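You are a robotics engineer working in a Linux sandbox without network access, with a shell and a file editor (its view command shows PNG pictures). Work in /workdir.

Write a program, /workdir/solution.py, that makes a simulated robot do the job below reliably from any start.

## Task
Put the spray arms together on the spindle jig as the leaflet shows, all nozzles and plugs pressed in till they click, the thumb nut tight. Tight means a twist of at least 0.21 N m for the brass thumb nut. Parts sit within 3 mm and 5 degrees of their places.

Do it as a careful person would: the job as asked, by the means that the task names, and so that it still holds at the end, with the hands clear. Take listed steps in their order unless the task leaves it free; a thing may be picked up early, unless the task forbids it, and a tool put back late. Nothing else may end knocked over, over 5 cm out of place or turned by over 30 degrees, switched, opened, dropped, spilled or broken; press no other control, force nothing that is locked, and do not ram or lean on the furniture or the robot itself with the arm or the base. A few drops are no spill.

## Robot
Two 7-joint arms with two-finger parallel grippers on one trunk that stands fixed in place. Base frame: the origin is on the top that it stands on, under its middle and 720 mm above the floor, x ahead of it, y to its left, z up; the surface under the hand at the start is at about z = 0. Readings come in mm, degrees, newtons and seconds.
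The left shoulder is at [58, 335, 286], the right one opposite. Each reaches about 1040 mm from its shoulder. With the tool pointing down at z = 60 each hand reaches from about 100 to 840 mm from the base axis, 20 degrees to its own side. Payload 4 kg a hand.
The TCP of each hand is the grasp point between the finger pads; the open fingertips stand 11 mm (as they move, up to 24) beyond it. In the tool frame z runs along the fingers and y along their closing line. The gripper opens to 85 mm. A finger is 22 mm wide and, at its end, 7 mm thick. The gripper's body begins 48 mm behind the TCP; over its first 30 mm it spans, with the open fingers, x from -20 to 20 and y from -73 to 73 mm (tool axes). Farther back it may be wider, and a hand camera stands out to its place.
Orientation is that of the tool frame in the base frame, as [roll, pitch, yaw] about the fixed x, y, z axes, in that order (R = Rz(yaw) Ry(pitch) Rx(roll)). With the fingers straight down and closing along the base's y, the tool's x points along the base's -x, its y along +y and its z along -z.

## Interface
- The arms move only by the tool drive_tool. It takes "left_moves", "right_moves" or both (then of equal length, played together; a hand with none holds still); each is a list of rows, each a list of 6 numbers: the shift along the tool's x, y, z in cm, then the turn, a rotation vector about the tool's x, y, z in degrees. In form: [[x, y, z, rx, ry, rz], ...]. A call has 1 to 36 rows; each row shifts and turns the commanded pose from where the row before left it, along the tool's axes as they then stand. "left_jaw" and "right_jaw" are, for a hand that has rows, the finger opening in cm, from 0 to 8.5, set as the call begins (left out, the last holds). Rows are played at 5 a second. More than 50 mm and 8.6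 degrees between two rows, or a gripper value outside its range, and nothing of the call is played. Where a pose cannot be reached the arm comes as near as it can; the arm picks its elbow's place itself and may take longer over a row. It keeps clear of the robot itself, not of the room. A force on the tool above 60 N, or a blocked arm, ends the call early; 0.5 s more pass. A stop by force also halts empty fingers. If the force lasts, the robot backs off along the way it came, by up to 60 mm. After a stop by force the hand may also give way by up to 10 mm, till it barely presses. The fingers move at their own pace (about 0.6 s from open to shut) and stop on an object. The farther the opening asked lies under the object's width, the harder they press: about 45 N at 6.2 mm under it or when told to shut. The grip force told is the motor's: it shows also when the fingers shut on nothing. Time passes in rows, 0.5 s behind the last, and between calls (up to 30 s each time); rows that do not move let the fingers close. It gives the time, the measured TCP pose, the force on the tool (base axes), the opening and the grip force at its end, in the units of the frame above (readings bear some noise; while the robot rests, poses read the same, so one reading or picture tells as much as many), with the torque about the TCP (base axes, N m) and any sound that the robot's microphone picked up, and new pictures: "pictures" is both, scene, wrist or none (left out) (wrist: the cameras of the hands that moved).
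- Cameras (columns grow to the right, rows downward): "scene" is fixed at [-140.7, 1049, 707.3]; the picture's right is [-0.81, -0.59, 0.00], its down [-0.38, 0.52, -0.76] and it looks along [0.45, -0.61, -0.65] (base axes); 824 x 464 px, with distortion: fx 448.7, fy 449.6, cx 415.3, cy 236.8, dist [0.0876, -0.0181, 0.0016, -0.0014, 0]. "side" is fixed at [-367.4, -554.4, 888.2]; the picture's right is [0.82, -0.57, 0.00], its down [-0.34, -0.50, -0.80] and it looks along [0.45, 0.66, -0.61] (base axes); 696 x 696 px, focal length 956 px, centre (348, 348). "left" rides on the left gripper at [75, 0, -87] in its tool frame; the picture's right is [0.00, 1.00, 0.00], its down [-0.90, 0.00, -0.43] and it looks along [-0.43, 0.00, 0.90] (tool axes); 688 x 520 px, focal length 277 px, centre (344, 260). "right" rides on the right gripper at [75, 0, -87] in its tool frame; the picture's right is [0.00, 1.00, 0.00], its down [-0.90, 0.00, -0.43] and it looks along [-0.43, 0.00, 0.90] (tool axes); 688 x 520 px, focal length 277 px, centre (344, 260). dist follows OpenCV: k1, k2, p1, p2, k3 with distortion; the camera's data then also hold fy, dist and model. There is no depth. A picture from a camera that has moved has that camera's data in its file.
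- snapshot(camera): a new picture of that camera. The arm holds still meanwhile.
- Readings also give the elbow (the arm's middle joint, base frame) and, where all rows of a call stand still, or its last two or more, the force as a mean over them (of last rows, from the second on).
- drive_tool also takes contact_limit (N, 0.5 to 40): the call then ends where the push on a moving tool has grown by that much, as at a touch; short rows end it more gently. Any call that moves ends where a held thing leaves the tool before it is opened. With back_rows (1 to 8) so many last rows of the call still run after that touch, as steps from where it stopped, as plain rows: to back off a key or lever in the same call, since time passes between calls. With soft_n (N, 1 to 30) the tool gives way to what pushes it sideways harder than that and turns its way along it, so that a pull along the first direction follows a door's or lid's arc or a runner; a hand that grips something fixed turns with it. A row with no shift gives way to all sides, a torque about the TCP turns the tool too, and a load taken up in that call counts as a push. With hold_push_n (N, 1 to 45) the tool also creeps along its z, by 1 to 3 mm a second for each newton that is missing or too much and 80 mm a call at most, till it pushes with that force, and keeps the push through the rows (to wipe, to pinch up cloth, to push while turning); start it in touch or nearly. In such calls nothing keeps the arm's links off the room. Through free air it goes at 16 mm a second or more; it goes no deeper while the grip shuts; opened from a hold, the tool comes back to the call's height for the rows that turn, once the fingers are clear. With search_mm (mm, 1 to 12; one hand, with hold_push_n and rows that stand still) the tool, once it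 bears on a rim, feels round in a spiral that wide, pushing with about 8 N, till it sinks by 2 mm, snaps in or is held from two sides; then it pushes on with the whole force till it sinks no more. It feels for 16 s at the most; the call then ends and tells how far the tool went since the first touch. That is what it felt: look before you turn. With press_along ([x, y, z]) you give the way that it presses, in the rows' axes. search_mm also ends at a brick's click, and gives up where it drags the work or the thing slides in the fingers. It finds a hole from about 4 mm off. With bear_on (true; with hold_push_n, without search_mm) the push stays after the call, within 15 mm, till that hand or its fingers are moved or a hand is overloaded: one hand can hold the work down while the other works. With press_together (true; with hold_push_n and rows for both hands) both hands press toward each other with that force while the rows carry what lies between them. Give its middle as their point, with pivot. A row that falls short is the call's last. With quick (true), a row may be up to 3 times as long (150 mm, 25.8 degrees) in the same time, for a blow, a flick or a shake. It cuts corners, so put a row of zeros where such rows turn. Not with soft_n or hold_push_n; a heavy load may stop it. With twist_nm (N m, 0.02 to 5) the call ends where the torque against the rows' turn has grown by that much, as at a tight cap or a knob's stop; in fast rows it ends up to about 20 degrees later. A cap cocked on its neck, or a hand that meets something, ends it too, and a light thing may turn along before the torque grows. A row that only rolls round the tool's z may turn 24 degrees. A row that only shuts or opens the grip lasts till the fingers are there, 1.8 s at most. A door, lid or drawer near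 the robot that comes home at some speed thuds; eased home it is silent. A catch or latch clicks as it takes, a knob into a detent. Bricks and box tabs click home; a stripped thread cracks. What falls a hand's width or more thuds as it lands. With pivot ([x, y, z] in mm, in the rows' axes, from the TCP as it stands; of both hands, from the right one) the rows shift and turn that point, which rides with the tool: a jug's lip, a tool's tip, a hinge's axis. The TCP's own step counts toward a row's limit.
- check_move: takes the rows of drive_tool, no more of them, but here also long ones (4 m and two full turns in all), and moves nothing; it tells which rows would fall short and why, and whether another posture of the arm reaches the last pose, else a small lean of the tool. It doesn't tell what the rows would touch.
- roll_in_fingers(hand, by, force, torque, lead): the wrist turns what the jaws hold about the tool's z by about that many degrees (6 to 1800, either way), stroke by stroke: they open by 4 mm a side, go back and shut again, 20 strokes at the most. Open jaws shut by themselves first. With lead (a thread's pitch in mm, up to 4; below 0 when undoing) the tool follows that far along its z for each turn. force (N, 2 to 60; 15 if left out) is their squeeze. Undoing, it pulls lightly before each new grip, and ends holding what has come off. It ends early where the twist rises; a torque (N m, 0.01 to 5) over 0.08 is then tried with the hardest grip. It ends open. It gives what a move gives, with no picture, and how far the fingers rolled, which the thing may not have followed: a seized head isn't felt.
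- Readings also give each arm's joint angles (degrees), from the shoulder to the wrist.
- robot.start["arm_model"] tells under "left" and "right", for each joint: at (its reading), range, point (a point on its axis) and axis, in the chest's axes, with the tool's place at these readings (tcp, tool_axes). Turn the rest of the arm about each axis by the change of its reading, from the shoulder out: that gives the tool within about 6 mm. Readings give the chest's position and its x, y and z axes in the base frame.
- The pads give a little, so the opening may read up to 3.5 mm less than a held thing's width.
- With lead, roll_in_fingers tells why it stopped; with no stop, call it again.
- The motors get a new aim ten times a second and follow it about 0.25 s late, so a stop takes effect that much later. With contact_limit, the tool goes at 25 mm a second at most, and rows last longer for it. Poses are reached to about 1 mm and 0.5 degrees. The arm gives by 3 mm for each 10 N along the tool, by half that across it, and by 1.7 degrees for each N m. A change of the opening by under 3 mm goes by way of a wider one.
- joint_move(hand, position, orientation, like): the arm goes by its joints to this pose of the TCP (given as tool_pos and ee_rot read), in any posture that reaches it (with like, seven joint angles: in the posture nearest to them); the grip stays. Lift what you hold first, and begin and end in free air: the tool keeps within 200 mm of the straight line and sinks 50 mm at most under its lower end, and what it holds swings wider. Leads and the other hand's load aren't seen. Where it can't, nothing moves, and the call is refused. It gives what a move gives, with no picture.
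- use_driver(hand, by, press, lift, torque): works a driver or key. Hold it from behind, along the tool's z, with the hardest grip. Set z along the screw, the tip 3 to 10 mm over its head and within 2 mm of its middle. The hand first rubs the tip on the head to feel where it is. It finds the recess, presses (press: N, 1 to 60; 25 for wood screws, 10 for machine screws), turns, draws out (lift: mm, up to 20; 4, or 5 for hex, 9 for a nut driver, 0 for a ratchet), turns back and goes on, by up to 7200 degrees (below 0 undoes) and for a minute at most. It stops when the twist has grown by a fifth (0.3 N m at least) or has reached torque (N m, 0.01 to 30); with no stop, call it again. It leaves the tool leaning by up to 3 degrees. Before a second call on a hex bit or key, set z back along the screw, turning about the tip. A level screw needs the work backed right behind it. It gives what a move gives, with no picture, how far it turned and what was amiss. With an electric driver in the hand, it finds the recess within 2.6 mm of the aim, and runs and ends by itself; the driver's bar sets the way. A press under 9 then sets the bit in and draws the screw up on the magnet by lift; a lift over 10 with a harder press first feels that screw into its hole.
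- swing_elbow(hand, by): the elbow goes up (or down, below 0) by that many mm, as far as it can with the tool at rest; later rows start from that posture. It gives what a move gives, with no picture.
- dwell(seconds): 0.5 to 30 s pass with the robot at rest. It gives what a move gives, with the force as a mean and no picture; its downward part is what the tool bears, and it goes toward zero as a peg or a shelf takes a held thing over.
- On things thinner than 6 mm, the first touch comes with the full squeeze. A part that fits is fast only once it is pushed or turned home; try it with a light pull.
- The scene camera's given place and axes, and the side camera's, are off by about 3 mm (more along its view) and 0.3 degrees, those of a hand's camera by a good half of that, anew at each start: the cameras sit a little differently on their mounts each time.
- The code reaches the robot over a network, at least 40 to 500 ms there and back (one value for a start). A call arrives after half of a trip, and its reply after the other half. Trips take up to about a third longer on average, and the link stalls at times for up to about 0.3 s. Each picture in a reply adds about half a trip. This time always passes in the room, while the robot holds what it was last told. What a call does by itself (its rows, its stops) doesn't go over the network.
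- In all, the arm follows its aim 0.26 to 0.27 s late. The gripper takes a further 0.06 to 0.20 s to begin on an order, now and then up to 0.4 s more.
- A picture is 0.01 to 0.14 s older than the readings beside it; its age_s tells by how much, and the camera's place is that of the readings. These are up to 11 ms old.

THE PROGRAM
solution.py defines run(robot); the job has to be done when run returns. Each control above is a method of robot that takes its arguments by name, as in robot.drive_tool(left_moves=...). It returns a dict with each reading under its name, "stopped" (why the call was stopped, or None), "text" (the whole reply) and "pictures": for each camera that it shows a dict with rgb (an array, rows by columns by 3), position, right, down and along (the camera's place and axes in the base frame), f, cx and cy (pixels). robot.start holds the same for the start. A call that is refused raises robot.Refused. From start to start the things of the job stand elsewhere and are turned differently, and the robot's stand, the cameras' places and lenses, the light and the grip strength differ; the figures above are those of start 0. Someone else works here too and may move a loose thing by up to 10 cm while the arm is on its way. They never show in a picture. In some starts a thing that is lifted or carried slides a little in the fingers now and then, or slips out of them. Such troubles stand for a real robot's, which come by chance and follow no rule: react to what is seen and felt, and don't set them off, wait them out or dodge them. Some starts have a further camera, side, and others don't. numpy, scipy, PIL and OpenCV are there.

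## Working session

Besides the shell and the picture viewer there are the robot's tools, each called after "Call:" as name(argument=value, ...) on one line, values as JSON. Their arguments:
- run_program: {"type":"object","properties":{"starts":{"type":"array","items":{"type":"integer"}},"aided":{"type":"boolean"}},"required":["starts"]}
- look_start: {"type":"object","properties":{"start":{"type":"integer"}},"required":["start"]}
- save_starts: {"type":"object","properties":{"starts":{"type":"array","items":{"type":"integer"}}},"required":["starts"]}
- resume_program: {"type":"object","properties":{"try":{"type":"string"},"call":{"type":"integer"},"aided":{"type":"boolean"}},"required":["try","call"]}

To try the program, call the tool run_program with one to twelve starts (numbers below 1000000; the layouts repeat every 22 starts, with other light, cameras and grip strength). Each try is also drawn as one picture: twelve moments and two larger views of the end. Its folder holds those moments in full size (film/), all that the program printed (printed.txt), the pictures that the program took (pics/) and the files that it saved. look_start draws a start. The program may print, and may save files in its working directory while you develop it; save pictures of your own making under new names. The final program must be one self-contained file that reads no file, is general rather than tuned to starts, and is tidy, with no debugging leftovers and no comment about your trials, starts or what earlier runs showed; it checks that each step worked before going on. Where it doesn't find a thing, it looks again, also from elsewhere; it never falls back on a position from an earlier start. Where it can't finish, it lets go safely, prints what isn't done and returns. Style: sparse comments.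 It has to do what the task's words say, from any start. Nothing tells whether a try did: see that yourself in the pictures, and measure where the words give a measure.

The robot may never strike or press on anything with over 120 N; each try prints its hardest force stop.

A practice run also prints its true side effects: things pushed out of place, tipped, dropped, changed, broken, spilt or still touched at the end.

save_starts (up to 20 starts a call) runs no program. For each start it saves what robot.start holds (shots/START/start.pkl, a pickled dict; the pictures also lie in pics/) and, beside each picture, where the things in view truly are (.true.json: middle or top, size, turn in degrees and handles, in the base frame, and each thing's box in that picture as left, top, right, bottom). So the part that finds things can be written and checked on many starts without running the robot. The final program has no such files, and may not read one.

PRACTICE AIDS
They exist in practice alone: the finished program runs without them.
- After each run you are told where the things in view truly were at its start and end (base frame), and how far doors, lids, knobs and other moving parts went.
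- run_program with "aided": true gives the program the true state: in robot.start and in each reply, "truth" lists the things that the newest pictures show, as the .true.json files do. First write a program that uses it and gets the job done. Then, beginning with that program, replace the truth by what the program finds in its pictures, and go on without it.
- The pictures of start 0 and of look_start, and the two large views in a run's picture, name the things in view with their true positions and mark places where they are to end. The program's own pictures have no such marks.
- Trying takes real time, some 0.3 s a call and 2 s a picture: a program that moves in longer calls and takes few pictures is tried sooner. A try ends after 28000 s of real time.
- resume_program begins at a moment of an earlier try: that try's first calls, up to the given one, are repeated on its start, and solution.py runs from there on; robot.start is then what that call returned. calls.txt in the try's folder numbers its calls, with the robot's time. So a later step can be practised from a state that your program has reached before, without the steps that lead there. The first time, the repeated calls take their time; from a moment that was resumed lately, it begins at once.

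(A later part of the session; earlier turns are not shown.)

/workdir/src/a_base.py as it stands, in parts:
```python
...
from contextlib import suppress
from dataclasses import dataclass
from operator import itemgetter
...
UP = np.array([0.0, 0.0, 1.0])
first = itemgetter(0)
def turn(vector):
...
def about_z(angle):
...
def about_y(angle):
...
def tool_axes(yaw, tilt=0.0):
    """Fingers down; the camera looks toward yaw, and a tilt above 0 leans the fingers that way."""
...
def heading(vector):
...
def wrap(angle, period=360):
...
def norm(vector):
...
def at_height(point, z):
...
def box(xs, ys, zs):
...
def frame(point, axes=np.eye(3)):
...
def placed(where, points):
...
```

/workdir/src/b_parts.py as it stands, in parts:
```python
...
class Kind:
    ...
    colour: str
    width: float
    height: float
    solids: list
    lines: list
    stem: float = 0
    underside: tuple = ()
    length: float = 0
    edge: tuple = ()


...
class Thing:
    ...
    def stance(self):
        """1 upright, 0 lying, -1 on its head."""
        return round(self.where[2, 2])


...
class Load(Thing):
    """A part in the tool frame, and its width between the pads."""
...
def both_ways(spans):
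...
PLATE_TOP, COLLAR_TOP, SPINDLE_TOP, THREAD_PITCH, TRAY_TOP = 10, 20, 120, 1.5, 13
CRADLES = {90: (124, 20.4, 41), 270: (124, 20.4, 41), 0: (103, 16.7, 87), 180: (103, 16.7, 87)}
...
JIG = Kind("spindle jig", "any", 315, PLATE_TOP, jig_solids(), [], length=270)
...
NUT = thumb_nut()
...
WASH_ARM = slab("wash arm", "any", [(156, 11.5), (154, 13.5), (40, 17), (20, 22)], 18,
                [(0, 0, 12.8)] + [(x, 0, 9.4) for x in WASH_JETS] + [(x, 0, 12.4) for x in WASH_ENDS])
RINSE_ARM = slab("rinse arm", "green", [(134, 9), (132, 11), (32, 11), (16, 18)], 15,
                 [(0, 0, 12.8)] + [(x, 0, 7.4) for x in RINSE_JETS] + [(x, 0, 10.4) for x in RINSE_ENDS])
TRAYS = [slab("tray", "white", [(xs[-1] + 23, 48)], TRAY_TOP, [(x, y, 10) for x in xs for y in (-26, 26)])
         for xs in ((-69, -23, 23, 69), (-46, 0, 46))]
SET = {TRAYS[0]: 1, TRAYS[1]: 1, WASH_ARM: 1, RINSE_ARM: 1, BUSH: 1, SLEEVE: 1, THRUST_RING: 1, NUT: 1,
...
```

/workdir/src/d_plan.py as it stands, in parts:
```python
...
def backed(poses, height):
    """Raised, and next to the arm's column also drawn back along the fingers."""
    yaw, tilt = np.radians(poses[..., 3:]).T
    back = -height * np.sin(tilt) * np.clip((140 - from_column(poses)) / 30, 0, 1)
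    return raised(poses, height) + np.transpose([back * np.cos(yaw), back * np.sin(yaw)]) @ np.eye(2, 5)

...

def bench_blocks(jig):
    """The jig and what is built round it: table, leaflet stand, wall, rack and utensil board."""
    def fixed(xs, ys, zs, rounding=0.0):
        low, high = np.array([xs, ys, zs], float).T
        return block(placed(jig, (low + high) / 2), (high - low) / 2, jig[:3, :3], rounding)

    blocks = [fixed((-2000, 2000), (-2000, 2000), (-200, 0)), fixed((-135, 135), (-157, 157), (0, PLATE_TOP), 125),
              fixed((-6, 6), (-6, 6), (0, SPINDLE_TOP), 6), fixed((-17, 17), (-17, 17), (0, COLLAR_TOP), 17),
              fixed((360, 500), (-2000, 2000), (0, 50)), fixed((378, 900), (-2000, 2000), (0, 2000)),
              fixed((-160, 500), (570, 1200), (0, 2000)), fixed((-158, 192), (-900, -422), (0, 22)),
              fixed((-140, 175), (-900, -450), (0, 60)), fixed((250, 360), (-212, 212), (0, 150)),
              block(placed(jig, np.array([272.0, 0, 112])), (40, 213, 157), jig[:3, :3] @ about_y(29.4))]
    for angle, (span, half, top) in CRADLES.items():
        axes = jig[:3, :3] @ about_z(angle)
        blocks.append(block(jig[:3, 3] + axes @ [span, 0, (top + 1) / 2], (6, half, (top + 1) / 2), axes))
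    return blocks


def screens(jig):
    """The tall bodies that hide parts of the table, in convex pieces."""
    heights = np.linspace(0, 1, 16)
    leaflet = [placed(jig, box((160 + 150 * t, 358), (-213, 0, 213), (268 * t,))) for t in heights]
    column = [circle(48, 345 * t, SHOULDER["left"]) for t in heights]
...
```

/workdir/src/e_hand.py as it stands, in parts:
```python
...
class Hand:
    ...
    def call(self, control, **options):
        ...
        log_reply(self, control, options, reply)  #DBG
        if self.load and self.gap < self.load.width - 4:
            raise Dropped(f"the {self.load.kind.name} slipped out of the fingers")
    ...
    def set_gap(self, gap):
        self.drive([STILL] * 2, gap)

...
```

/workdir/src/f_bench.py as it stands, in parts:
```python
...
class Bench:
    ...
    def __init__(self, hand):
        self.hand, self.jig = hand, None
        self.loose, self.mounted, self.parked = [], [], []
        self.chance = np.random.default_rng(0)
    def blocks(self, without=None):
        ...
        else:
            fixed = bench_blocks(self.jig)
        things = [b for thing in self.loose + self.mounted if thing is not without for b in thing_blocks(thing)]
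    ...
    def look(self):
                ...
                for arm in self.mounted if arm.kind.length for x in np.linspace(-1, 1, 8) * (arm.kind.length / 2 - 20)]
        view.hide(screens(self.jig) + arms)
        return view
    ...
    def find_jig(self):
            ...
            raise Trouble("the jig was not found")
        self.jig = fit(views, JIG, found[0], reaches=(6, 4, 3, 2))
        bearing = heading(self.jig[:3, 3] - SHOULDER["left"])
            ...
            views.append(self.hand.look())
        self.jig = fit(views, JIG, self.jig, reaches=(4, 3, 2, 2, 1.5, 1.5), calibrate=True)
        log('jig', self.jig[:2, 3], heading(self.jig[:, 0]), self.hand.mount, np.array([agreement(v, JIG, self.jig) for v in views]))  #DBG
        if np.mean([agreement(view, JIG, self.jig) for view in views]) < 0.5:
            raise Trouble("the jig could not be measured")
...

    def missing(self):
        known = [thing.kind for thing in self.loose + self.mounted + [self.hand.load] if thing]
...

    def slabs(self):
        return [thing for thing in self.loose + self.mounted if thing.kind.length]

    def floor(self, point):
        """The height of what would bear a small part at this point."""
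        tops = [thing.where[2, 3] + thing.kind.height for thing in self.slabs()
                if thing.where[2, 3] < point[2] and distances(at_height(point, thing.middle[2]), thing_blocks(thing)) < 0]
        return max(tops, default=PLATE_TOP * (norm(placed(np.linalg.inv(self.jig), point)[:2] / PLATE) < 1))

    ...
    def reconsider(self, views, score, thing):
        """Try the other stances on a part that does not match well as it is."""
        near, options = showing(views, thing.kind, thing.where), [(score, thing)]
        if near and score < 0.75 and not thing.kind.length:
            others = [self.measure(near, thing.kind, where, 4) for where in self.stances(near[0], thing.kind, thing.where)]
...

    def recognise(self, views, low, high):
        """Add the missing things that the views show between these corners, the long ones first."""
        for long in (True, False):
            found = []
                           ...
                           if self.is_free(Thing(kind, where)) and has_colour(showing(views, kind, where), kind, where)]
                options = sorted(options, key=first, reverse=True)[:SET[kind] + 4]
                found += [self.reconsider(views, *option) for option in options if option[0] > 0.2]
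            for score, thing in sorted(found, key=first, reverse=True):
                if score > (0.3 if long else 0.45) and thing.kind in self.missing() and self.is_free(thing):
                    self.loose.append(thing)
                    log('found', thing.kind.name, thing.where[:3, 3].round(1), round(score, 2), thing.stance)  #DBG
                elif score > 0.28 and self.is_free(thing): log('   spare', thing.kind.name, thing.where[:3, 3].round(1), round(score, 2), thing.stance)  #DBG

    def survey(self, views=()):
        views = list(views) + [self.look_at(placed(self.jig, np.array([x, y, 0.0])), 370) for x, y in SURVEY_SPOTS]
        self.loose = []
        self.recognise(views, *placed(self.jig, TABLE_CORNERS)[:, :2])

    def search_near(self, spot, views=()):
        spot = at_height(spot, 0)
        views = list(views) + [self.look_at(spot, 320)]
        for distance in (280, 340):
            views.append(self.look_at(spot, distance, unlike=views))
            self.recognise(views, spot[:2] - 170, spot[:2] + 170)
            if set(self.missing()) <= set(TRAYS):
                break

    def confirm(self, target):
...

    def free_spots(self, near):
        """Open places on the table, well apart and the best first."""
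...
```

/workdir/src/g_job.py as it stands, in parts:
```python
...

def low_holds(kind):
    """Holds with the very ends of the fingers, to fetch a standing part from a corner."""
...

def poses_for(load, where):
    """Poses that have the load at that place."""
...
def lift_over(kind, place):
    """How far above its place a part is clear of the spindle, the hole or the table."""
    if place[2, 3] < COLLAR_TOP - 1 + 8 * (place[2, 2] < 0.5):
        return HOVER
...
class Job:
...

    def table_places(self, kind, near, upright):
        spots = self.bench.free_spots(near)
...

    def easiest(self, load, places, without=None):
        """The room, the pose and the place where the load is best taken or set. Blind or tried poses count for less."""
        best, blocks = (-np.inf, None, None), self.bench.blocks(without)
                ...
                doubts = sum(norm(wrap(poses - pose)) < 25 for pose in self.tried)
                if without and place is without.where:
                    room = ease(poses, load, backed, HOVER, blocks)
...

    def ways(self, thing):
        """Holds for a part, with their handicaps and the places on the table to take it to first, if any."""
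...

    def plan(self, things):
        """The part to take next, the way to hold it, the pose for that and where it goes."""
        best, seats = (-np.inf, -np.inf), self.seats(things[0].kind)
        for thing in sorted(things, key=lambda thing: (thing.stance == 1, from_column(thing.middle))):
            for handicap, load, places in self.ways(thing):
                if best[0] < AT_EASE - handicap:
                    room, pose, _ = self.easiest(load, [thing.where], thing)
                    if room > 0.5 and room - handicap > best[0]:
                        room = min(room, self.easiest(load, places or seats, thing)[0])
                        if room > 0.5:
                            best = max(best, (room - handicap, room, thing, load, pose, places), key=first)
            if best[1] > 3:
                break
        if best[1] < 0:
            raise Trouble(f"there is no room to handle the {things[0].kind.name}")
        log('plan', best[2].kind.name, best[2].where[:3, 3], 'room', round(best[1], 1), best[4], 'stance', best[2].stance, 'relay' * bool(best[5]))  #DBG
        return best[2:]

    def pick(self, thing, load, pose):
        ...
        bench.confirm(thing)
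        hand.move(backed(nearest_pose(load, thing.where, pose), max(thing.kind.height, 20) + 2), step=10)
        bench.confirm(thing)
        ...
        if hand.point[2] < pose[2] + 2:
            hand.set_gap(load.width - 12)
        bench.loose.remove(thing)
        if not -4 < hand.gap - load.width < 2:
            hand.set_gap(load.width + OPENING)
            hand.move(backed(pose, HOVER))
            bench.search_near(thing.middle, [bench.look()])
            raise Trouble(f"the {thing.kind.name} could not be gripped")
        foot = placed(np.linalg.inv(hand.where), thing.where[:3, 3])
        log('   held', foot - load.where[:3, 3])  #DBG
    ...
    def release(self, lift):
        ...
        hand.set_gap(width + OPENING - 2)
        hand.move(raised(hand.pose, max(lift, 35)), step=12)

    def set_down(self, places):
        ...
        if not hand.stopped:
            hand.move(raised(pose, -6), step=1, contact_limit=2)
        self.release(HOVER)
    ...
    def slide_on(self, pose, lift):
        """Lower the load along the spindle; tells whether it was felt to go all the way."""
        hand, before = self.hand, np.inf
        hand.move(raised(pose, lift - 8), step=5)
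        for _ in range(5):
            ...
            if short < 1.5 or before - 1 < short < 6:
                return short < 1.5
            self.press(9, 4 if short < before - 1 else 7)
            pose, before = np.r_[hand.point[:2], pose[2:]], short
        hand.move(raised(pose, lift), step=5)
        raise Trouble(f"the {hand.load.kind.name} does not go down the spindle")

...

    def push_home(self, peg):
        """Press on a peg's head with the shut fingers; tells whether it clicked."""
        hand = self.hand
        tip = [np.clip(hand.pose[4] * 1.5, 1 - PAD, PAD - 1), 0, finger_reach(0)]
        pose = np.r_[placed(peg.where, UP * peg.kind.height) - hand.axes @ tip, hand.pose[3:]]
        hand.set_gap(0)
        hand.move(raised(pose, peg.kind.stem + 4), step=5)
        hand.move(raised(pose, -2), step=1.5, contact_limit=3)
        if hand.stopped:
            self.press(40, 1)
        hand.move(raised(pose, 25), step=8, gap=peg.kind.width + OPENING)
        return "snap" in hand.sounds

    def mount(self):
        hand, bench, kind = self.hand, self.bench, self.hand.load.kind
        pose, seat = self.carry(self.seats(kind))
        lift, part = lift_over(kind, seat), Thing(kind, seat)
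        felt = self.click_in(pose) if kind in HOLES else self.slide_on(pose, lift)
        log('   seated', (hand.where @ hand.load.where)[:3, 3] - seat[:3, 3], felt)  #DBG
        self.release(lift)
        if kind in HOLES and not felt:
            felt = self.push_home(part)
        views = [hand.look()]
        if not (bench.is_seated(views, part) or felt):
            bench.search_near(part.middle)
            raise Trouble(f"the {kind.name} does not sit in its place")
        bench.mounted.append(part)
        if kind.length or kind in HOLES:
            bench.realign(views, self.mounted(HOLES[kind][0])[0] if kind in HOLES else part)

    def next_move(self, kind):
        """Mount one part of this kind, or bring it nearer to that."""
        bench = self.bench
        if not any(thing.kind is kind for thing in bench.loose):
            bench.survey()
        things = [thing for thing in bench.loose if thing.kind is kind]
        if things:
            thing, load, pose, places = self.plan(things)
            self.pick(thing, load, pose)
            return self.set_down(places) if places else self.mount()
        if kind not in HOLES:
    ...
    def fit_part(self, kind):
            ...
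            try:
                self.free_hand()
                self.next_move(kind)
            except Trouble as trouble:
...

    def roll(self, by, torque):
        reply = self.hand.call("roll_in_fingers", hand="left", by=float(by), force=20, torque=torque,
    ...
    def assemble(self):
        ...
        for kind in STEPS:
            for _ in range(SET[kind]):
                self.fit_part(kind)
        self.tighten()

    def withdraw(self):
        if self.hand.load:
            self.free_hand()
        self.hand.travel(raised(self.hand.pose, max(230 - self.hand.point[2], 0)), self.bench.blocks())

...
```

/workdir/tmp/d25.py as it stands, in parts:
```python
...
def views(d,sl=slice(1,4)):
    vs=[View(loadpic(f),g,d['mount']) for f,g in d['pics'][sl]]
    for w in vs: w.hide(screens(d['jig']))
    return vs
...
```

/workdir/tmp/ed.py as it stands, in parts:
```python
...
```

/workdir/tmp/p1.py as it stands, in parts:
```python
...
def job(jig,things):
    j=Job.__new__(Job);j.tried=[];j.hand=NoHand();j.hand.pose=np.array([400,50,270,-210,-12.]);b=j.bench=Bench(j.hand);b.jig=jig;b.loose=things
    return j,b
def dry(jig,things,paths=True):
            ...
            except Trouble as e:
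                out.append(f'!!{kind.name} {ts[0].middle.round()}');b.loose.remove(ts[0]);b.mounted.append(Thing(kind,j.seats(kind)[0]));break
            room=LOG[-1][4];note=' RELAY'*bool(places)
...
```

```bash
cd /workdir; cp -r src tmp/src_v025; cat > tmp/e1.py <<'E'
from ed import sub
sub('b','''        """1 upright, 0 lying, -1 on its head."""
        return round(self.where[2, 2])
''','''        """1 upright, -1 upside down, 0 lying (an arm: on its end)."""
        return round(self.where[2, 2])

    @property
    def askew(self):
        """An arm that does not lie flat on the table."""
        return self.kind in ARMS and self.stance != 0 and self.middle[2] > self.kind.height / 2 + 2.5

    def turned(self, vector):
        """Its frame after a turn about its own middle."""
        half = UP * self.kind.height / 2
        return self.where @ frame(half, turn(vector)) @ frame(-half)

    def levelled(self):
        """Its frame without the roll about its length, which level fingers do not follow."""
        return self.turned([-wrap(heading(self.where[2, 2:0:-1]), 180) * abs(self.stance), 0, 0])
''')
sub('b','''    width: float


def peg''','''    width: float

    @property
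    def least(self):
        """With the pads nearer than this, the part is not between them."""
        return min(self.width, self.kind.width) - 4


def peg''')
sub('b','''TRAYS = [slab''','''ARMS = (WASH_ARM, RINSE_ARM)
TRAYS = [slab''')
sub('a','from dataclasses import dataclass','from dataclasses import dataclass, replace')
sub('e','self.gap < self.load.width - 4','self.gap < self.load.least')
sub('e','''        self.drive([STILL] * 2, gap)''','''        self.drive([STILL] * 2, max(gap, 0))''')
sub('d','''    """Raised, and next to the arm's column also drawn back along the fingers."""
    yaw, tilt = np.radians(poses[..., 3:]).T
    back = -height * np.sin(tilt) * np.clip((140 - from_column(poses)) / 30, 0, 1)
''','''    """Raised; next to the arm's column or at a tall part also drawn back along the fingers."""
    yaw, tilt = np.radians(poses[..., 3:]).T
    back = -height * np.sin(tilt) * np.clip((140 - from_column(poses)) / 30, poses[..., 2] > 135, 1)
''')
sub('d','''def bench_blocks(jig):
    """The jig and what is built round it: table, leaflet stand, wall, rack and utensil board."""
    def fixed(xs, ys, zs, rounding=0.0):
        low, high = np.array([xs, ys, zs], float).T
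        return block(placed(jig, (low + high) / 2), (high - low) / 2, jig[:3, :3], rounding)

    blocks = [fixed((-2000, 2000), (-2000, 2000), (-200, 0)), fixed((-135, 135), (-157, 157), (0, PLATE_TOP), 125),
              fixed((-6, 6), (-6, 6), (0, SPINDLE_TOP), 6), fixed((-17, 17), (-17, 17), (0, COLLAR_TOP), 17),
              fixed((360, 500), (-2000, 2000), (0, 50)), fixed((378, 900), (-2000, 2000), (0, 2000)),
              fixed((-160, 500), (570, 1200), (0, 2000)), fixed((-158, 192), (-900, -422), (0, 22)),
              fixed((-140, 175), (-900, -450), (0, 60)), fixed((250, 360), (-212, 212), (0, 150)),
              block(placed(jig, np.array([272.0, 0, 112])), (40, 213, 157), jig[:3, :3] @ about_y(29.4))]
    for angle, (span, half, top) in CRADLES.items():
        axes = jig[:3, :3] @ about_z(angle)
        blocks.append(block(jig[:3, 3] + axes @ [span, 0, (top + 1) / 2], (6, half, (top + 1) / 2), axes))
    return blocks


def screens(jig):
    """The tall bodies that hide parts of the table, in convex pieces."""
    heights = np.linspace(0, 1, 16)
    leaflet = [placed(jig, box(''','''def spanned(where, xs, ys, zs, rounding=0.0):
    low, high = np.array([xs, ys, zs], float).T
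    return block(placed(where, (low + high) / 2), (high - low) / 2, where[:3, :3], rounding)


def jig_blocks(jig):
    cradles = [spanned(jig @ frame(0 * UP, about_z(angle)), (span - 6, span + 6), (-half, half), (0, top + 1))
               for angle, (span, half, top) in CRADLES.items()]
    return cradles + [spanned(jig, (-135, 135), (-157, 157), (0, PLATE_TOP), 125),
                      post(jig[:2, 3], 6, 0, SPINDLE_TOP), post(jig[:2, 3], 17, 0, COLLAR_TOP)]


def room_blocks(station):
    """What is built round the jig's station: table, wall, rack, utensil board and leaflet stand."""
    spans = [((-2000, 2000), (-2000, 2000), (-200, 0)), ((360, 500), (-2000, 2000), (0, 50)),
             ((378, 900), (-2000, 2000), (0, 2000)), ((-160, 500), (570, 1200), (0, 2000)),
             ((-158, 192), (-900, -422), (0, 22)), ((-140, 175), (-900, -450), (0, 60)), ((250, 360), (-212, 212), (0, 150))]
    leaflet = block(placed(station, np.array([272.0, 0, 112])), (40, 213, 157), station[:3, :3] @ about_y(29.4))
    return [spanned(station, *span) for span in spans] + [leaflet]


def screens(station, jig):
    """The tall bodies that hide parts of the table, in convex pieces."""
    heights = np.linspace(0, 1, 16)
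    leaflet = [placed(station, box(''')

sub('f','self.hand, self.jig = hand, None\n        self.loose, self.mounted, self.parked = [], [], []','self.hand, self.station, self.jig = hand, None, None\n        self.loose, self.mounted, self.parked, self.hints = [], [], [], []')
sub('f','fixed = bench_blocks(self.jig)','fixed = room_blocks(self.station) + jig_blocks(self.jig)')
sub('f','screens(self.jig)','screens(self.station, self.jig)',2)
sub('f','self.jig = fit(views, JIG, found[0], reaches=(6, 4, 3, 2))','self.station = self.jig = fit(views, JIG, found[0], reaches=(6, 4, 3, 2))')
sub('f','self.jig = fit(views, JIG, self.jig, reaches=(4, 3, 2, 2, 1.5, 1.5), calibrate=True)','self.station = self.jig = fit(views, JIG, self.jig, reaches=(4, 3, 2, 2, 1.5, 1.5), calibrate=True)')
sub('f','if np.mean([agreement(view, JIG, self.jig) for view in views]) < 0.5:','if likeness(views, JIG, self.jig) < 0.5:')
sub('f','''    def missing(self):''','''    def follow_jig(self):
        """Measure the jig anew, in case it has been pushed with all that is on it; gives the views."""
        views, centre = [], self.jig[:3, 3]
        for distance in (300, 260, 260):
            views.append(self.look_at(centre + 40 * UP, distance, unlike=views))
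        yaws = heading(self.jig[:, 0]) + np.arange(-32, 33, 4)
        fits = [fit(views, JIG, where, reaches=(6, 4, 3, 2, 1.5))
                for where in [self.jig] + proposals(views, JIG, centre[:2] - 110, centre[:2] + 110, 1, yaws)]
        jig = max([self.jig] + fits, key=lambda where: likeness(views, JIG, where) + 0.05 * (where is self.jig))
        log('jig again', (fits[0] - self.jig)[:2, 3], (jig - self.jig)[:2, 3], np.array([likeness(views, JIG, w) for w in [self.jig] + fits]))  #DBG
        for thing in self.mounted:
            thing.where = jig @ np.linalg.inv(self.jig) @ thing.where
        self.jig = jig
        return views

    def missing(self):''')
sub('f','''    def slabs(self):
        return [thing for thing in self.loose + self.mounted if thing.kind.length]

''','')
sub('f','''        tops = [thing.where[2, 3] + thing.kind.height for thing in self.slabs()
                if thing.where[2, 3] < point[2] and distances(at_height(point, thing.middle[2]), thing_blocks(thing)) < 0]
''','''        tops = [thing.middle[2] + thing.kind.height / 2 for thing in self.loose + self.mounted
                if thing.kind.length and thing.middle[2] - thing.kind.height / 2 < point[2]
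                and distances(at_height(point, thing.middle[2]), thing_blocks(thing)) < 0]
''')
sub('f','''        """Try the other stances on a part that does not match well as it is."""
        near, options = showing(views, thing.kind, thing.where), [(score, thing)]
''','''        """Try the other stances on a part that does not match well as it is. An arm has no nozzle holes underneath."""
        near, options = showing(views, thing.kind, thing.where), [(score, thing)]
        if thing.kind in ARMS and thing.stance == 1:
            holes = replace(thing.kind, lines=thing.kind.lines[2:])
            if max((agreement(view, holes, thing.where) for view in near), default=1) < 0.3:
                return self.measure(near, thing.kind, thing.turned([180, 0, 0]))
''')
sub('f','''    def recognise(self, views, low, high):
        """Add the missing things that the views show between these corners, the long ones first."""
''','''    def tumbled(self, views, kind, low, high):
        """Scores and places for an arm that may have come to rest on other things."""
        things = [Thing(kind, fit(views, kind, where, np.full(6, 10))) for where in tumbled_proposals(views, kind, low, high)]
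        return [(likeness(near, kind, thing.where) - 0.1, thing) for thing in things
                if len(near := showing(views, kind, thing.where)) > 1]

    def recognise(self, views, low, high):
        """Add the missing things that the views show between these corners, the long ones first."""
        self.hints = []
''')
sub('f','''                options = sorted(options, key=first, reverse=True)[:SET[kind] + 4]
''','''                if kind in ARMS and max(high - low) < 500 and all(score < 0.7 for score, _ in options):
                    options += self.tumbled(views, kind, low, high)
                options = sorted(options, key=first, reverse=True)[:SET[kind] + 4]
''')
sub('f','''                if score > (0.3 if long else 0.45) and thing.kind in self.missing() and self.is_free(thing):
                    self.loose.append(thing)
                    log('found', thing.kind.name, thing.where[:3, 3].round(1), round(score, 2), thing.stance)  #DBG
                elif score > 0.28 and self.is_free(thing): log('   spare', thing.kind.name, thing.where[:3, 3].round(1), round(score, 2), thing.stance)  #DBG
''','''                if thing.kind in self.missing() and self.is_free(thing):
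                    sure = score > (0.3 if thing.kind in TRAYS else 0.45)
                    (self.loose if sure else self.hints).append(thing)
                    if score > 0.3: log('found' if sure else '   spare', thing.kind.name, thing.where[:3, 3].round(1), round(score, 2), thing.stance)  #DBG
''')
sub('f','self.look_at(placed(self.jig, np.array([x, y, 0.0])), 370)','self.look_at(placed(self.station, np.array([x, y, 0.0])), 370)')
sub('f','placed(self.jig, TABLE_CORNERS)','placed(self.station, TABLE_CORNERS)')
sub('f','''        spot = at_height(spot, 0)
        views = list(views) + [self.look_at(spot, 320)]
        for distance in (280, 340):
            views.append(self.look_at(spot, distance, unlike=views))
            self.recognise(views, spot[:2] - 170, spot[:2] + 170)
            if set(self.missing()) <= set(TRAYS):
                break
''','''        """Look round a spot from several sides for what is missing, and for what has been knocked from its place there."""
        spot, far = at_height(spot, 0), 100 * any(kind in ARMS for kind in self.missing())
        views = list(views) + [self.look_at(spot, 320 + far)]
        for distance in (280, 340, 390):
            views.append(self.look_at(spot, distance + far, 130 + far, views))
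            for thing in [thing for thing in self.loose if norm(thing.middle - spot) < 200]:
                if len(showing(views, thing.kind, thing.where)) > 1 and self.measure(views, thing.kind, thing.where)[0] < 0.3:
                    log('   forget', thing.kind.name, thing.middle)  #DBG
                    self.loose.remove(thing)
            self.recognise(views, spot[:2] - 210, spot[:2] + 210)
            if set(self.missing()) <= set(TRAYS):
                break

    def hunt(self, kind):
        """Look over the whole table again, then closer at what resembles the kind, and round the jig."""
        self.survey()
        for spot in [thing.middle for thing in self.hints if thing.kind is kind][:2] + [self.jig[:3, 3]]:
            if all(thing.kind is not kind for thing in self.loose):
                self.search_near(spot)
''')
s=open('/workdir/src/f_bench.py').read()
s=s[:s.index('    def free_spots')]+'''    def open_places(self, thing, stance, near):
        """Places on the table with room round them for a part in that stance, well apart and the best first."""
        kind, blocks = thing.kind, [b for b in self.blocks(thing) if block_top(b) > 1]
        spots = placed(self.station, box(np.arange(-300, 280, 20), np.arange(-360, 420, 20), (0,)))
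        yaws, xs = (range(0, 180, 15), np.linspace(-0.47, 0.47, 11) * kind.length) if kind.length and stance else ([0], [0])
        rooms = distances(spots[:, None, None] + [box(xs, (0,), (12,)) @ about_z(yaw).T for yaw in yaws], blocks).min(2)
        rating = np.minimum(rooms.max(1), 55) + 0.4 * np.minimum(from_column(spots), 330) - 0.05 * norm(spots - near)
        chosen, places = [], []
        for k in np.argsort(-rating):
            if rooms[k].max() > 28 and len(chosen) < 6 and all(norm(spots[k] - spot) > 70 for spot in chosen):
                chosen.append(spots[k])
                sides = heading(spots[k] - SHOULDER["left"]) + np.array(both_ways((120, 90, 60, 160)))
                places += [frame(spots[k], about_z(yaw)) for yaw in ([yaws[rooms[k].argmax()]] if stance else sides)]
        middle = UP * (kind.height if stance else kind.length or kind.width) / 2
        return [place @ frame(middle, about_y(90 - 90 * stance)) @ frame(-UP * kind.height / 2) for place in places]
'''
open('/workdir/src/f_bench.py','w').write(s)

s=open('/workdir/src/g_job.py').read()
a,b=s.index('def low_holds'),s.index('def poses_for')
s=s[:a]+'''def low_holds(kind, stance):
    """Holds with the very ends of the fingers, to fetch a standing part from a corner."""
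    head = (kind.height + stance * kind.stem) / 2
    for tilt in TILTS:
        offset = PAD - (head - 5) / max(abs(np.sin(np.radians(tilt))), 0.1)
        yield 0.04 * abs(tilt), hold(kind, tilt, np.clip(offset, -5, 6), fingertips=1.5)


def flipped(load):
    return replace(load, where=load.turned([180, 0, 0]))


def lying_hold(kind, tilt, ahead, corner):
    """A lying part, its top pointing ahead (1) or back (-1), with the pads' lower corner that far from its foot."""
    axes, part = tool_axes(0, tilt).T, about_y(90 * ahead)
    tip = [PAD * np.sign(tilt), 0, finger_reach(kind.width)]
    return Load(kind, frame(tip + axes @ (min(kind.width / 2 - 1.4, 8) * UP - corner * part[:, 2]), axes @ part), kind.width)


def skewed_hold(kind, tilt, skew, shift):
    """A lying part taken at any angle to its axis, and shifted along the pads."""
    axes, part = tool_axes(0, tilt).T, about_z(skew) @ about_y(90)
    across = np.vstack(kind.solids) @ part[1]
    middle = np.array([(kind.stem + kind.height) / 2 * part[0, 2], (across.min() + across.max()) / 2, 0])
    tip = [PAD * np.sign(tilt), 0, finger_reach(np.ptp(across))]
    aim = [np.sign(tilt) * (45 - abs(tilt)) / 5 + shift, 0, kind.width / 2 - 1.5]
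    return Load(kind, frame(tip + axes @ (aim - middle), axes @ part), np.ptp(across))


def turning_holds(kind, stance):
    """Holds in which a fallen part can be set down a quarter turn nearer to upright."""
    for handicap, tilt in ((0, -50), (0.3, 40), (0.6, 32), (0.6, -60), (1, -45)):
        lean, span = np.sign(tilt), 2 * PAD * np.cos(np.radians(tilt))
        if kind.length:
            yield handicap, flipped(hold(kind, tilt, 4)) if stance else hold(kind, tilt, 4)
        elif stance:
            yield span / 10, lying_hold(kind, tilt, lean, kind.height - 2 - span)
        else:
            yield handicap, lying_hold(kind, tilt, -lean, span + 2)


def fetching_holds(kind, stance):
    """Holds that only serve to bring a part into the open as it is."""
    if stance:
        ways = list(upright_holds(kind)) if stance == 1 or kind.length else []
        ways += [] if kind.length else list(low_holds(kind, stance))
        return [(handicap, load if stance == 1 else flipped(load)) for handicap, load in ways]
    choices = itertools.product((0, 15, -15, 30, -30, 44, -45), range(0, 360, 30), (0, 4, -4))
    return [(0.01 * abs(tilt) + abs(np.sin(np.radians(2 * skew))) + abs(wrap(skew, 180)) / 90 + abs(shift) / 5,
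             skewed_hold(kind, tilt, skew, shift)) for tilt, skew, shift in choices if not kind.length]


def holds(thing):
    """The ways to hold a part: handicap, load, and the stance in which it then goes to an open place (None: to the jig)."""
    kind, stance = thing.kind, thing.stance
    ways = [(handicap + 4.5, load, stance) for handicap, load in fetching_holds(kind, stance)]
    if stance < 1 and not thing.askew:
        ways += [(handicap, load, stance + 1) for handicap, load in turning_holds(kind, stance)]
    elif not thing.askew:
        ways += [(handicap, load, None) for handicap, load in upright_holds(kind)]
    return sorted(ways, key=first)


'''+s[b:]
a,b=s.index('    def table_places'),s.index('    def easiest')
s=s[:a]+s[b:]
a,b=s.index('    def ways'),s.index('    def plan')
s=s[:a]+s[b:]
a,b=s.index('    def push_home'),s.index('    def roll(')
s=s[:a]+'''    def push_home(self, peg):
        """Press on a peg's head with the shut fingers; tells whether it clicked or was felt to be down."""
        hand, kind = self.hand, peg.kind
        tips = [frame([np.clip(1.5 * tilt, 1 - PAD, PAD - 1), 0, finger_reach(0)], tool_axes(0, tilt).T) for tilt in TILTS]
        loads = [Load(kind, tip @ frame(-UP * kind.height), 0) for tip in tips]
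        _, pose, _ = max((self.easiest(load, [peg.where]) for load in loads), key=first)
        hand.travel(raised(pose, 25), self.bench.blocks(), gap=0)
        hand.close_in(raised(pose, kind.stem + 4), step=5)
        hand.move(raised(pose, -3), step=1.5, contact_limit=3)
        hand.sounds, touched = "", bool(hand.stopped)
        if touched:
            self.press(40, 1)
        down = "snap" in hand.sounds or touched and abs(hand.point[2] - pose[2]) < 2
        log('   pushed', hand.point[2] - pose[2], down)  #DBG
        hand.move(raised(pose, 30), step=8)
        return down

    def accept(self, part, views):
        bench, kind = self.bench, part.kind
        bench.loose = [thing for thing in bench.loose if thing.kind is not kind or norm(thing.middle - part.middle) > 15]
        bench.mounted.append(part)
        if kind in ARMS or kind in HOLES:
            bench.realign(views, self.mounted(HOLES[kind][0])[0] if kind in HOLES else part)

    def mount(self):
        hand, kind = self.hand, self.hand.load.kind
        pose, seat = self.carry(self.seats(kind))
        lift, part = lift_over(kind, seat), Thing(kind, seat)
        felt = self.click_in(pose) if kind in HOLES else self.slide_on(pose, lift)
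        log('   seated', (hand.where @ hand.load.where)[:3, 3] - seat[:3, 3], felt)  #DBG
        self.release(lift)
        views = [hand.look()]
        seen = self.bench.is_seated(views, part)
        if not ((felt or self.push_home(part)) if kind in HOLES else seen or felt and kind not in ARMS):
            raise Trouble(f"the {kind.name} does not sit in its place")
        self.accept(part, views)

    def next_move(self, kind):
        """Mount one part of this kind, or bring it nearer to that."""
        bench = self.bench
        if all(thing.kind is not kind for thing in bench.loose):
            bench.hunt(kind)
        things = [thing for thing in bench.loose if thing.kind is kind]
        if not things:
            self.take_stock(kind)
            raise Trouble(f"the {kind.name} was not found")
        thing, load, pose, places = self.plan(things)
        self.pick(thing, load, pose)
        if places:
            self.set_down(places)
        else:
            self.mount()

    def take_stock(self, kind):
        """Measure the jig anew, and accept parts of this kind that turn out to sit in their places."""
        views = self.bench.follow_jig()
        for part in [Thing(kind, seat) for seat in self.seats(kind)]:
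            near = showing(views, kind, part.where)
            if self.bench.is_seated(near, part) and (kind not in HOLES or self.push_home(part)):
                self.accept(part, views)

    def free_hand(self):
        hand, load = self.hand, self.hand.load
        if load and hand.gap < load.least:
            self.release(HOVER)
        elif load:
            self.set_down([place for stance in (1, -1, 0) for place in self.bench.open_places(load, stance, hand.point)])

    def recover(self, kind):
        """After a trouble: empty the hand, see how things stand on the jig, and look for what has been lost."""
        spot = self.hand.point
        self.free_hand()
        if norm((spot - self.bench.jig[:3, 3])[:2]) < 160 + kind.length / 2:
            self.take_stock(kind)
        if kind in self.bench.missing():
            self.bench.search_near(spot)

    def fit_parts(self, kind):
        troubles, upset = [], False
        for _ in range(20 + 2 * SET[kind]):
            try:
                if upset:
                    self.recover(kind)
                    upset = False
                if len(self.mounted(kind)) == SET[kind]:
                    return
                self.next_move(kind)
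            except Trouble as trouble:
                log('TROUBLE', trouble); print(trouble)  #DBG
                upset = True
                troubles.append((str(trouble), len(self.bench.mounted)))
                if troubles.count(troubles[-1]) > 5:
                    raise
        raise Trouble(f"the {kind.name} keeps giving trouble")

'''+s[b:]
open('/workdir/src/g_job.py','w').write(s)
sub('g','''    if place[2, 3] < COLLAR_TOP - 1 + 8 * (place[2, 2] < 0.5):''','''    if place[2, 3] < COLLAR_TOP - 1 or place[2, 2] < 0.5:''')
sub('g','''    def easiest(self, load, places, without=None):
        """The room, the pose and the place where the load is best taken or set. Blind or tried poses count for less."""''','''    def easiest(self, load, places, without=None, taking=False):
        """The room, the pose and the place where the load is best set or taken. Blind or tried poses count for less."""''')
sub('g','if without and place is without.where:','if taking:')
sub('g','''        best, seats = (-np.inf, -np.inf), self.seats(things[0].kind)
''','''        best = (-np.inf, -np.inf)
''')
sub('g','''            for handicap, load, places in self.ways(thing):
                if best[0] < AT_EASE - handicap:
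                    room, pose, _ = self.easiest(load, [thing.where], thing)
                    if room > 0.5 and room - handicap > best[0]:
                        room = min(room, self.easiest(load, places or seats, thing)[0])
                        if room > 0.5:
                            best = max(best, (room - handicap, room, thing, load, pose, places), key=first)
''','''            goals = {None: self.seats(thing.kind)}
            for handicap, load, stance in holds(thing):
                if best[0] < AT_EASE - handicap:
                    room, pose, _ = self.easiest(load, [thing.levelled()], thing, taking=True)
                    if room > 0.5 and room - handicap > best[0]:
                        if stance not in goals:
                            goals[stance] = self.bench.open_places(thing, stance, thing.middle)
                        room = min(room, self.easiest(load, goals[stance], thing)[0])
                        if room > 0.5:
                            places = None if stance is None else goals[stance]
                            best = max(best, (room - handicap, room, thing, load, pose, places), key=first)
''')
sub('g','''        if best[1] < 0:
            raise''','''        if best[1] < 0:
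            self.bench.loose.remove(things[0])
            self.bench.search_near(things[0].middle)
            raise''')
sub('g','nearest_pose(load, thing.where, pose)','nearest_pose(load, thing.levelled(), pose)',2)
sub('g','''            hand.set_gap(load.width - 12)
        bench.loose.remove(thing)
        if not -4 < hand.gap - load.width < 2:
            hand.set_gap(load.width + OPENING)
            hand.move(backed(pose, HOVER))
            bench.search_near(thing.middle, [bench.look()])
''','''            hand.set_gap(load.least - 8)
        bench.loose.remove(thing)
        if not load.least < hand.gap < load.width + (6 if thing.askew else 2):
            hand.set_gap(load.width + OPENING)
            hand.move(backed(pose, HOVER))
''')
sub('g','foot = placed(np.linalg.inv(hand.where), thing.where[:3, 3])','foot = placed(np.linalg.inv(hand.where), thing.levelled()[:3, 3])')
sub('g','hand.move(raised(hand.pose, max(lift, 35)), step=12)','hand.move(backed(hand.pose, max(lift, 35)), step=12)')
sub('g','hand.move(raised(pose, -6), step=1, contact_limit=2)','hand.move(raised(pose, -9), step=1, contact_limit=2)')
sub('g','''        hand, before = self.hand, np.inf
''','''        hand, before, aim = self.hand, np.inf, pose[:2]
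''')
sub('g','''                return short < 1.5
            self.press(9, 4 if short < before - 1 else 7)
''','''                return short < 1.5
            self.press(9, 4 if short < before - 1 else 7)
            if norm(hand.point[:2] - aim) > 11:
                break
''')
sub('g','''            for _ in range(SET[kind]):
                self.fit_part(kind)
''','''            self.fit_parts(kind)
''')
sub('g','''        if self.hand.load:
            self.free_hand()
        self.hand.travel''','''        self.free_hand()
        self.hand.travel''')
E
cd tmp && python e1.py && cd .. && ./build.sh
```

```text
1566 solution.py
```

```bash
cd /workdir/tmp; python - <<'E'
from ed import sub
sub('g','''        return [self.bench.jig @ frame(UP * (NUT_START if kind is NUT else height), about_z(90 * (kind is WASH_ARM)))]
''','''        seat = self.bench.jig @ frame(UP * (NUT_START if kind is NUT else height), about_z(90 * (kind is WASH_ARM)))
        return [] if self.mounted(kind) else [seat]
''')
E
sed -i 's/b.jig=jig;b.loose=things/b.jig=b.station=jig;b.loose=things;b.search_near=lambda *a:None/; s/b.loose.remove(ts\[0\]);b.mounted/b.mounted/' p1.py
sed -i 's/screens(jig)/screens(jig,jig)/' r4.py vt.py; sed -i "s/screens(d\['jig'\])/screens(d['jig'],d['jig'])/" d25.py
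cat > t8.py <<'E'
from p1 import *
from d25 import ARMS as DROPS, views as dviews
import vt
ARMS=(WASH_ARM,RINSE_ARM)
for d in DROPS[int(sys.argv[1])::2]:
    kind=WASH_ARM if 'wash' in d['name'] else RINSE_ARM
    s=int(re.search(r'start(\d+)',d['folder'])[1]) if (re:=__import__('re')) else 0
    jig,ts=L[s];j,b=job(d['jig'],[Thing(K[n,l],w) for n,l,w in ts])
    for k in STEPS[:STEPS.index(kind)]:
        for _ in range(SET[k]): b.mounted.append(Thing(k,j.seats(k)[0]))
        b.loose=[x for x in b.loose if x.kind is not k]
    b.loose=[x for x in b.loose if x.kind is not kind]
    b.missing=lambda: [kind] if all(t.kind is not kind for t in b.loose) else []
    t0=time.time();c=d['at'][:2];b.recognise(dviews(d),c-210,c+210)
    t=[x for x in b.loose if x.kind is kind]
    print(d['folder'][-7:],d['name'],d['truth'],round(time.time()-t0),end=' ')
    if not t: print('NOT FOUND',[(h.middle) for h in b.hints][:1]);continue
    t=t[0];print(t.middle.round(),t.stance,t.askew,LOG[-1][3] if LOG else '',end=' | ')
    j.hand.pose=np.r_[c,250,heading(c-SHOULDER['left'][:2])+180,0]
    for rep in range(5):
        LOG.clear();t0=time.time()
        try: thing,load,pose,places=j.plan([t])
        except Trouble as e: print('NO ROOM');break
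        note=''
        if find_path('left',j.hand.pose,backed(pose,HOVER),hand_balls(load.width+OPENING),b.blocks()) is None: note+=' NOPATH1'
        j.hand.pose=backed(pose,HOVER);b.loose.remove(thing)
        r2,p2,seat=j.easiest(load,places or j.seats(kind));lift=lift_over(kind,seat)
        if find_path('left',j.hand.pose,raised(p2,lift),np.r_[hand_balls(load.width),thing_balls(load)],b.blocks()) is None: note+=' NOPATH2'
        j.hand.pose=backed(p2,max(lift,35))
        t=Thing(kind,seat);print(f'r{LOG[-1][4]} z{pose[2]:.0f} t{pose[4]:.0f}>{p2[4]:.0f} {t.middle.round()} s{t.stance} {time.time()-t0:.0f}s{note}',end='; ')
        if not places: print('done',flush=True);break
        b.loose.append(t)
E
python t8.py 0 > t8_0.txt 2>&1 & python t8.py 1 > t8_1.txt 2>&1; wait; cat t8_0.txt t8_1.txt
```

```text
_start1 wash arm [([345.0, 271.0, 41.0], 0)] 8 NOT FOUND []
start12 wash arm [([391.0, 449.0, 30.0], 154)] 9 NOT FOUND [array([241.15, 628.21,   9.  ])]
start16 wash arm [([367.0, 452.0, 20.0], 0)] 8 [368. 452.  20.] 1 True 0.75 | r3.0 z36 t-0>-0 [305. 570.   9.] s1 1s; r7.0 z27 t40>40 [345. 370.  41.] s1 0s; done
start17 rinse arm [([365.0, 175.0, 8.0], 0)] 1 [365. 175.   7.] 1 False 0.87 | r7.0 z27 t-0>-0 [345. 370.  86.] s1 0s; done
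_start3 wash arm [([284.0, 543.0, 9.0], 0)] 1 [284. 543.   9.] 1 False 0.84 | r7.0 z28 t20>20 [345. 369.  41.] s1 1s; done
_start4 wash arm [([356.0, 442.0, 16.0], 20)] 6 [356. 441.  15.] 1 True 0.68 | r7.0 z32 t9>10 [546. 670.   9.] s1 1s; r7.0 z25 t-0>-0 [546. 670.   9.] s1 0s; r7.0 z25 t-0>-0 [546. 670.   9.] s1 0s; r7.0 z25 t-0>-0 [546. 670.   9.] s1 0s; r7.0 z25 t-0>-0 [546. 670.   9.] s1 0s; _start5 wash arm [([389.0, 435.0, 18.0], 14)] 9 [389. 435.  18.] 1 True 0.66 | r5.7 z35 t12>10 [345. 490.   9.] s1 0s; r7.0 z27 t40>40 [345. 270.  41.] s1 0s; done
_start8 wash arm [([302.0, 508.0, 9.0], 0)] 1 [302. 508.   9.] 1 False 0.91 | r7.0 z27 t10>10 [455. 640.   9.] s1 1s; r7.0 z27 t30>30 [295. 320.  41.] s1 0s; done
_start1 rinse arm [([351.0, 132.0, 57.0], 0)] 7 NOT FOUND []
start13 wash arm [([375.0, 325.0, 39.0], 22)] 9 [375. 325.  39.] 1 True 0.75 | r7.0 z56 t5>10 [505. 590.   9.] s1 0s; r7.0 z27 t30>30 [345. 270.  41.] s1 0s; done
start17 wash arm [([352.0, 556.0, 9.0], 0)] 1 [352. 556.   9.] 1 False 0.79 | r7.0 z27 t10>10 [345. 370.  41.] s1 0s; done
start21 wash arm [([341.0, 385.0, 20.0], 180)] 8 [341. 385.  20.] -1 True 0.94 | r6.7 z36 t0>-0 [335. 560.   9.] s-1 1s; r7.0 z27 t40>-50 [335. 560. 156.] s0 0s; r7.0 z164 t-50>40 [335. 560.   9.] s1 2s; r7.0 z27 t40>40 [295. 320.  41.] s1 0s; done
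_start3 rinse arm [([384.0, 186.0, 8.0], 0)] 1 [385. 185.   7.] 1 False 0.85 | r7.0 z27 t0>-0 [345. 369.  86.] s1 1s; done
_start4 rinse arm [([363.0, 210.0, 33.0], 8)] 7 NOT FOUND []
_start7 wash arm [([369.0, 341.0, 41.0], 22)] 8 [368. 340.  40.] 1 True 0.78 | r7.0 z56 t6>-0 [345. 489.   9.] s1 1s; r7.0 z27 t40>40 [345. 269.  41.] s1 0s; done
_start9 wash arm [([323.0, 458.0, 9.0], 180)] 8 [324. 458.   9.] -1 False 0.96 | r1.6 z27 t40>-50 [356. 490. 156.] s0 0s; r7.0 z164 t-50>40 [256. 490.   9.] s1 3s; r7.0 z27 t40>40 [295. 270.  41.] s1 0s; done
```

```bash
cd /workdir/tmp; python - <<'E'
from ed import sub
sub('g','''        self.release(HOVER)
        self.tried.pop()
''','''        self.release(HOVER)
''')
sub('g','''        bench, kind = self.bench, part.kind
''','''        bench, kind, self.tried = self.bench, part.kind, []
''')
E
cat > t9.py <<'E'
from p1 import *
from d25 import ARMS as DROPS, views as dviews
import re
for d in [DROPS[i] for i in (1,2,11)]:
    kind=WASH_ARM if 'wash' in d['name'] else RINSE_ARM
    vs=dviews(d);c=d['at'][:2];print(d['folder'],d['truth'],c)
    for R in (130,210):
        res=[]
        for w in tumbled_proposals(vs,kind,c-R,c+R):
            w=fit(vs,kind,w,np.full(6,10));res.append((np.mean([agreement(v,kind,w) for v in vs]),w))
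        sc,w=max(res,key=first);t=Thing(kind,w)
        print(R,round(sc,2),t.middle,[round(v.shows(outline(kind,w)).mean(),2) for v in vs],[colour_fits(v,kind,w) for v in vs],distances(thing_balls(t)[:,:3],jig_blocks(d['jig'])).min())
E
python t9.py
```

```text
/workdir/runs/025_start1 [([351.0, 132.0, 57.0], 0)] [350.4 117.1]
130 0.8 [351.7  131.69  56.53] [np.float64(0.81), np.float64(0.75), np.float64(0.75)] [np.True_, np.True_, np.True_] 15.997852603779107
210 0.8 [351.7  131.69  56.53] [np.float64(0.81), np.float64(0.75), np.float64(0.75)] [np.True_, np.True_, np.True_] 15.999867158940381
/workdir/runs/025_start12 [([391.0, 449.0, 30.0], 154)] [363.5 479.9]
130 0.43 [293.04 596.45  45.82] [np.float64(0.31), np.float64(0.81), np.float64(1.0)] [True, True, True] 60.20212162278342
210 0.4 [293.77 634.72  17.8 ] [np.float64(0.12), np.float64(1.0), np.float64(1.0)] [True, True, True] 69.63137823645718
/workdir/runs/025_start4 [([363.0, 210.0, 33.0], 8)] [338.5 232.9]
130 0.78 [363.05 210.25  32.38] [np.float64(0.69), np.float64(0.62), np.float64(1.0)] [np.True_, np.True_, np.True_] 10.073853097372623
210 0.78 [363.05 210.24  32.37] [np.float64(0.69), np.float64(0.62), np.float64(1.0)] [np.True_, np.True_, np.True_] 10.058844195827682
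```

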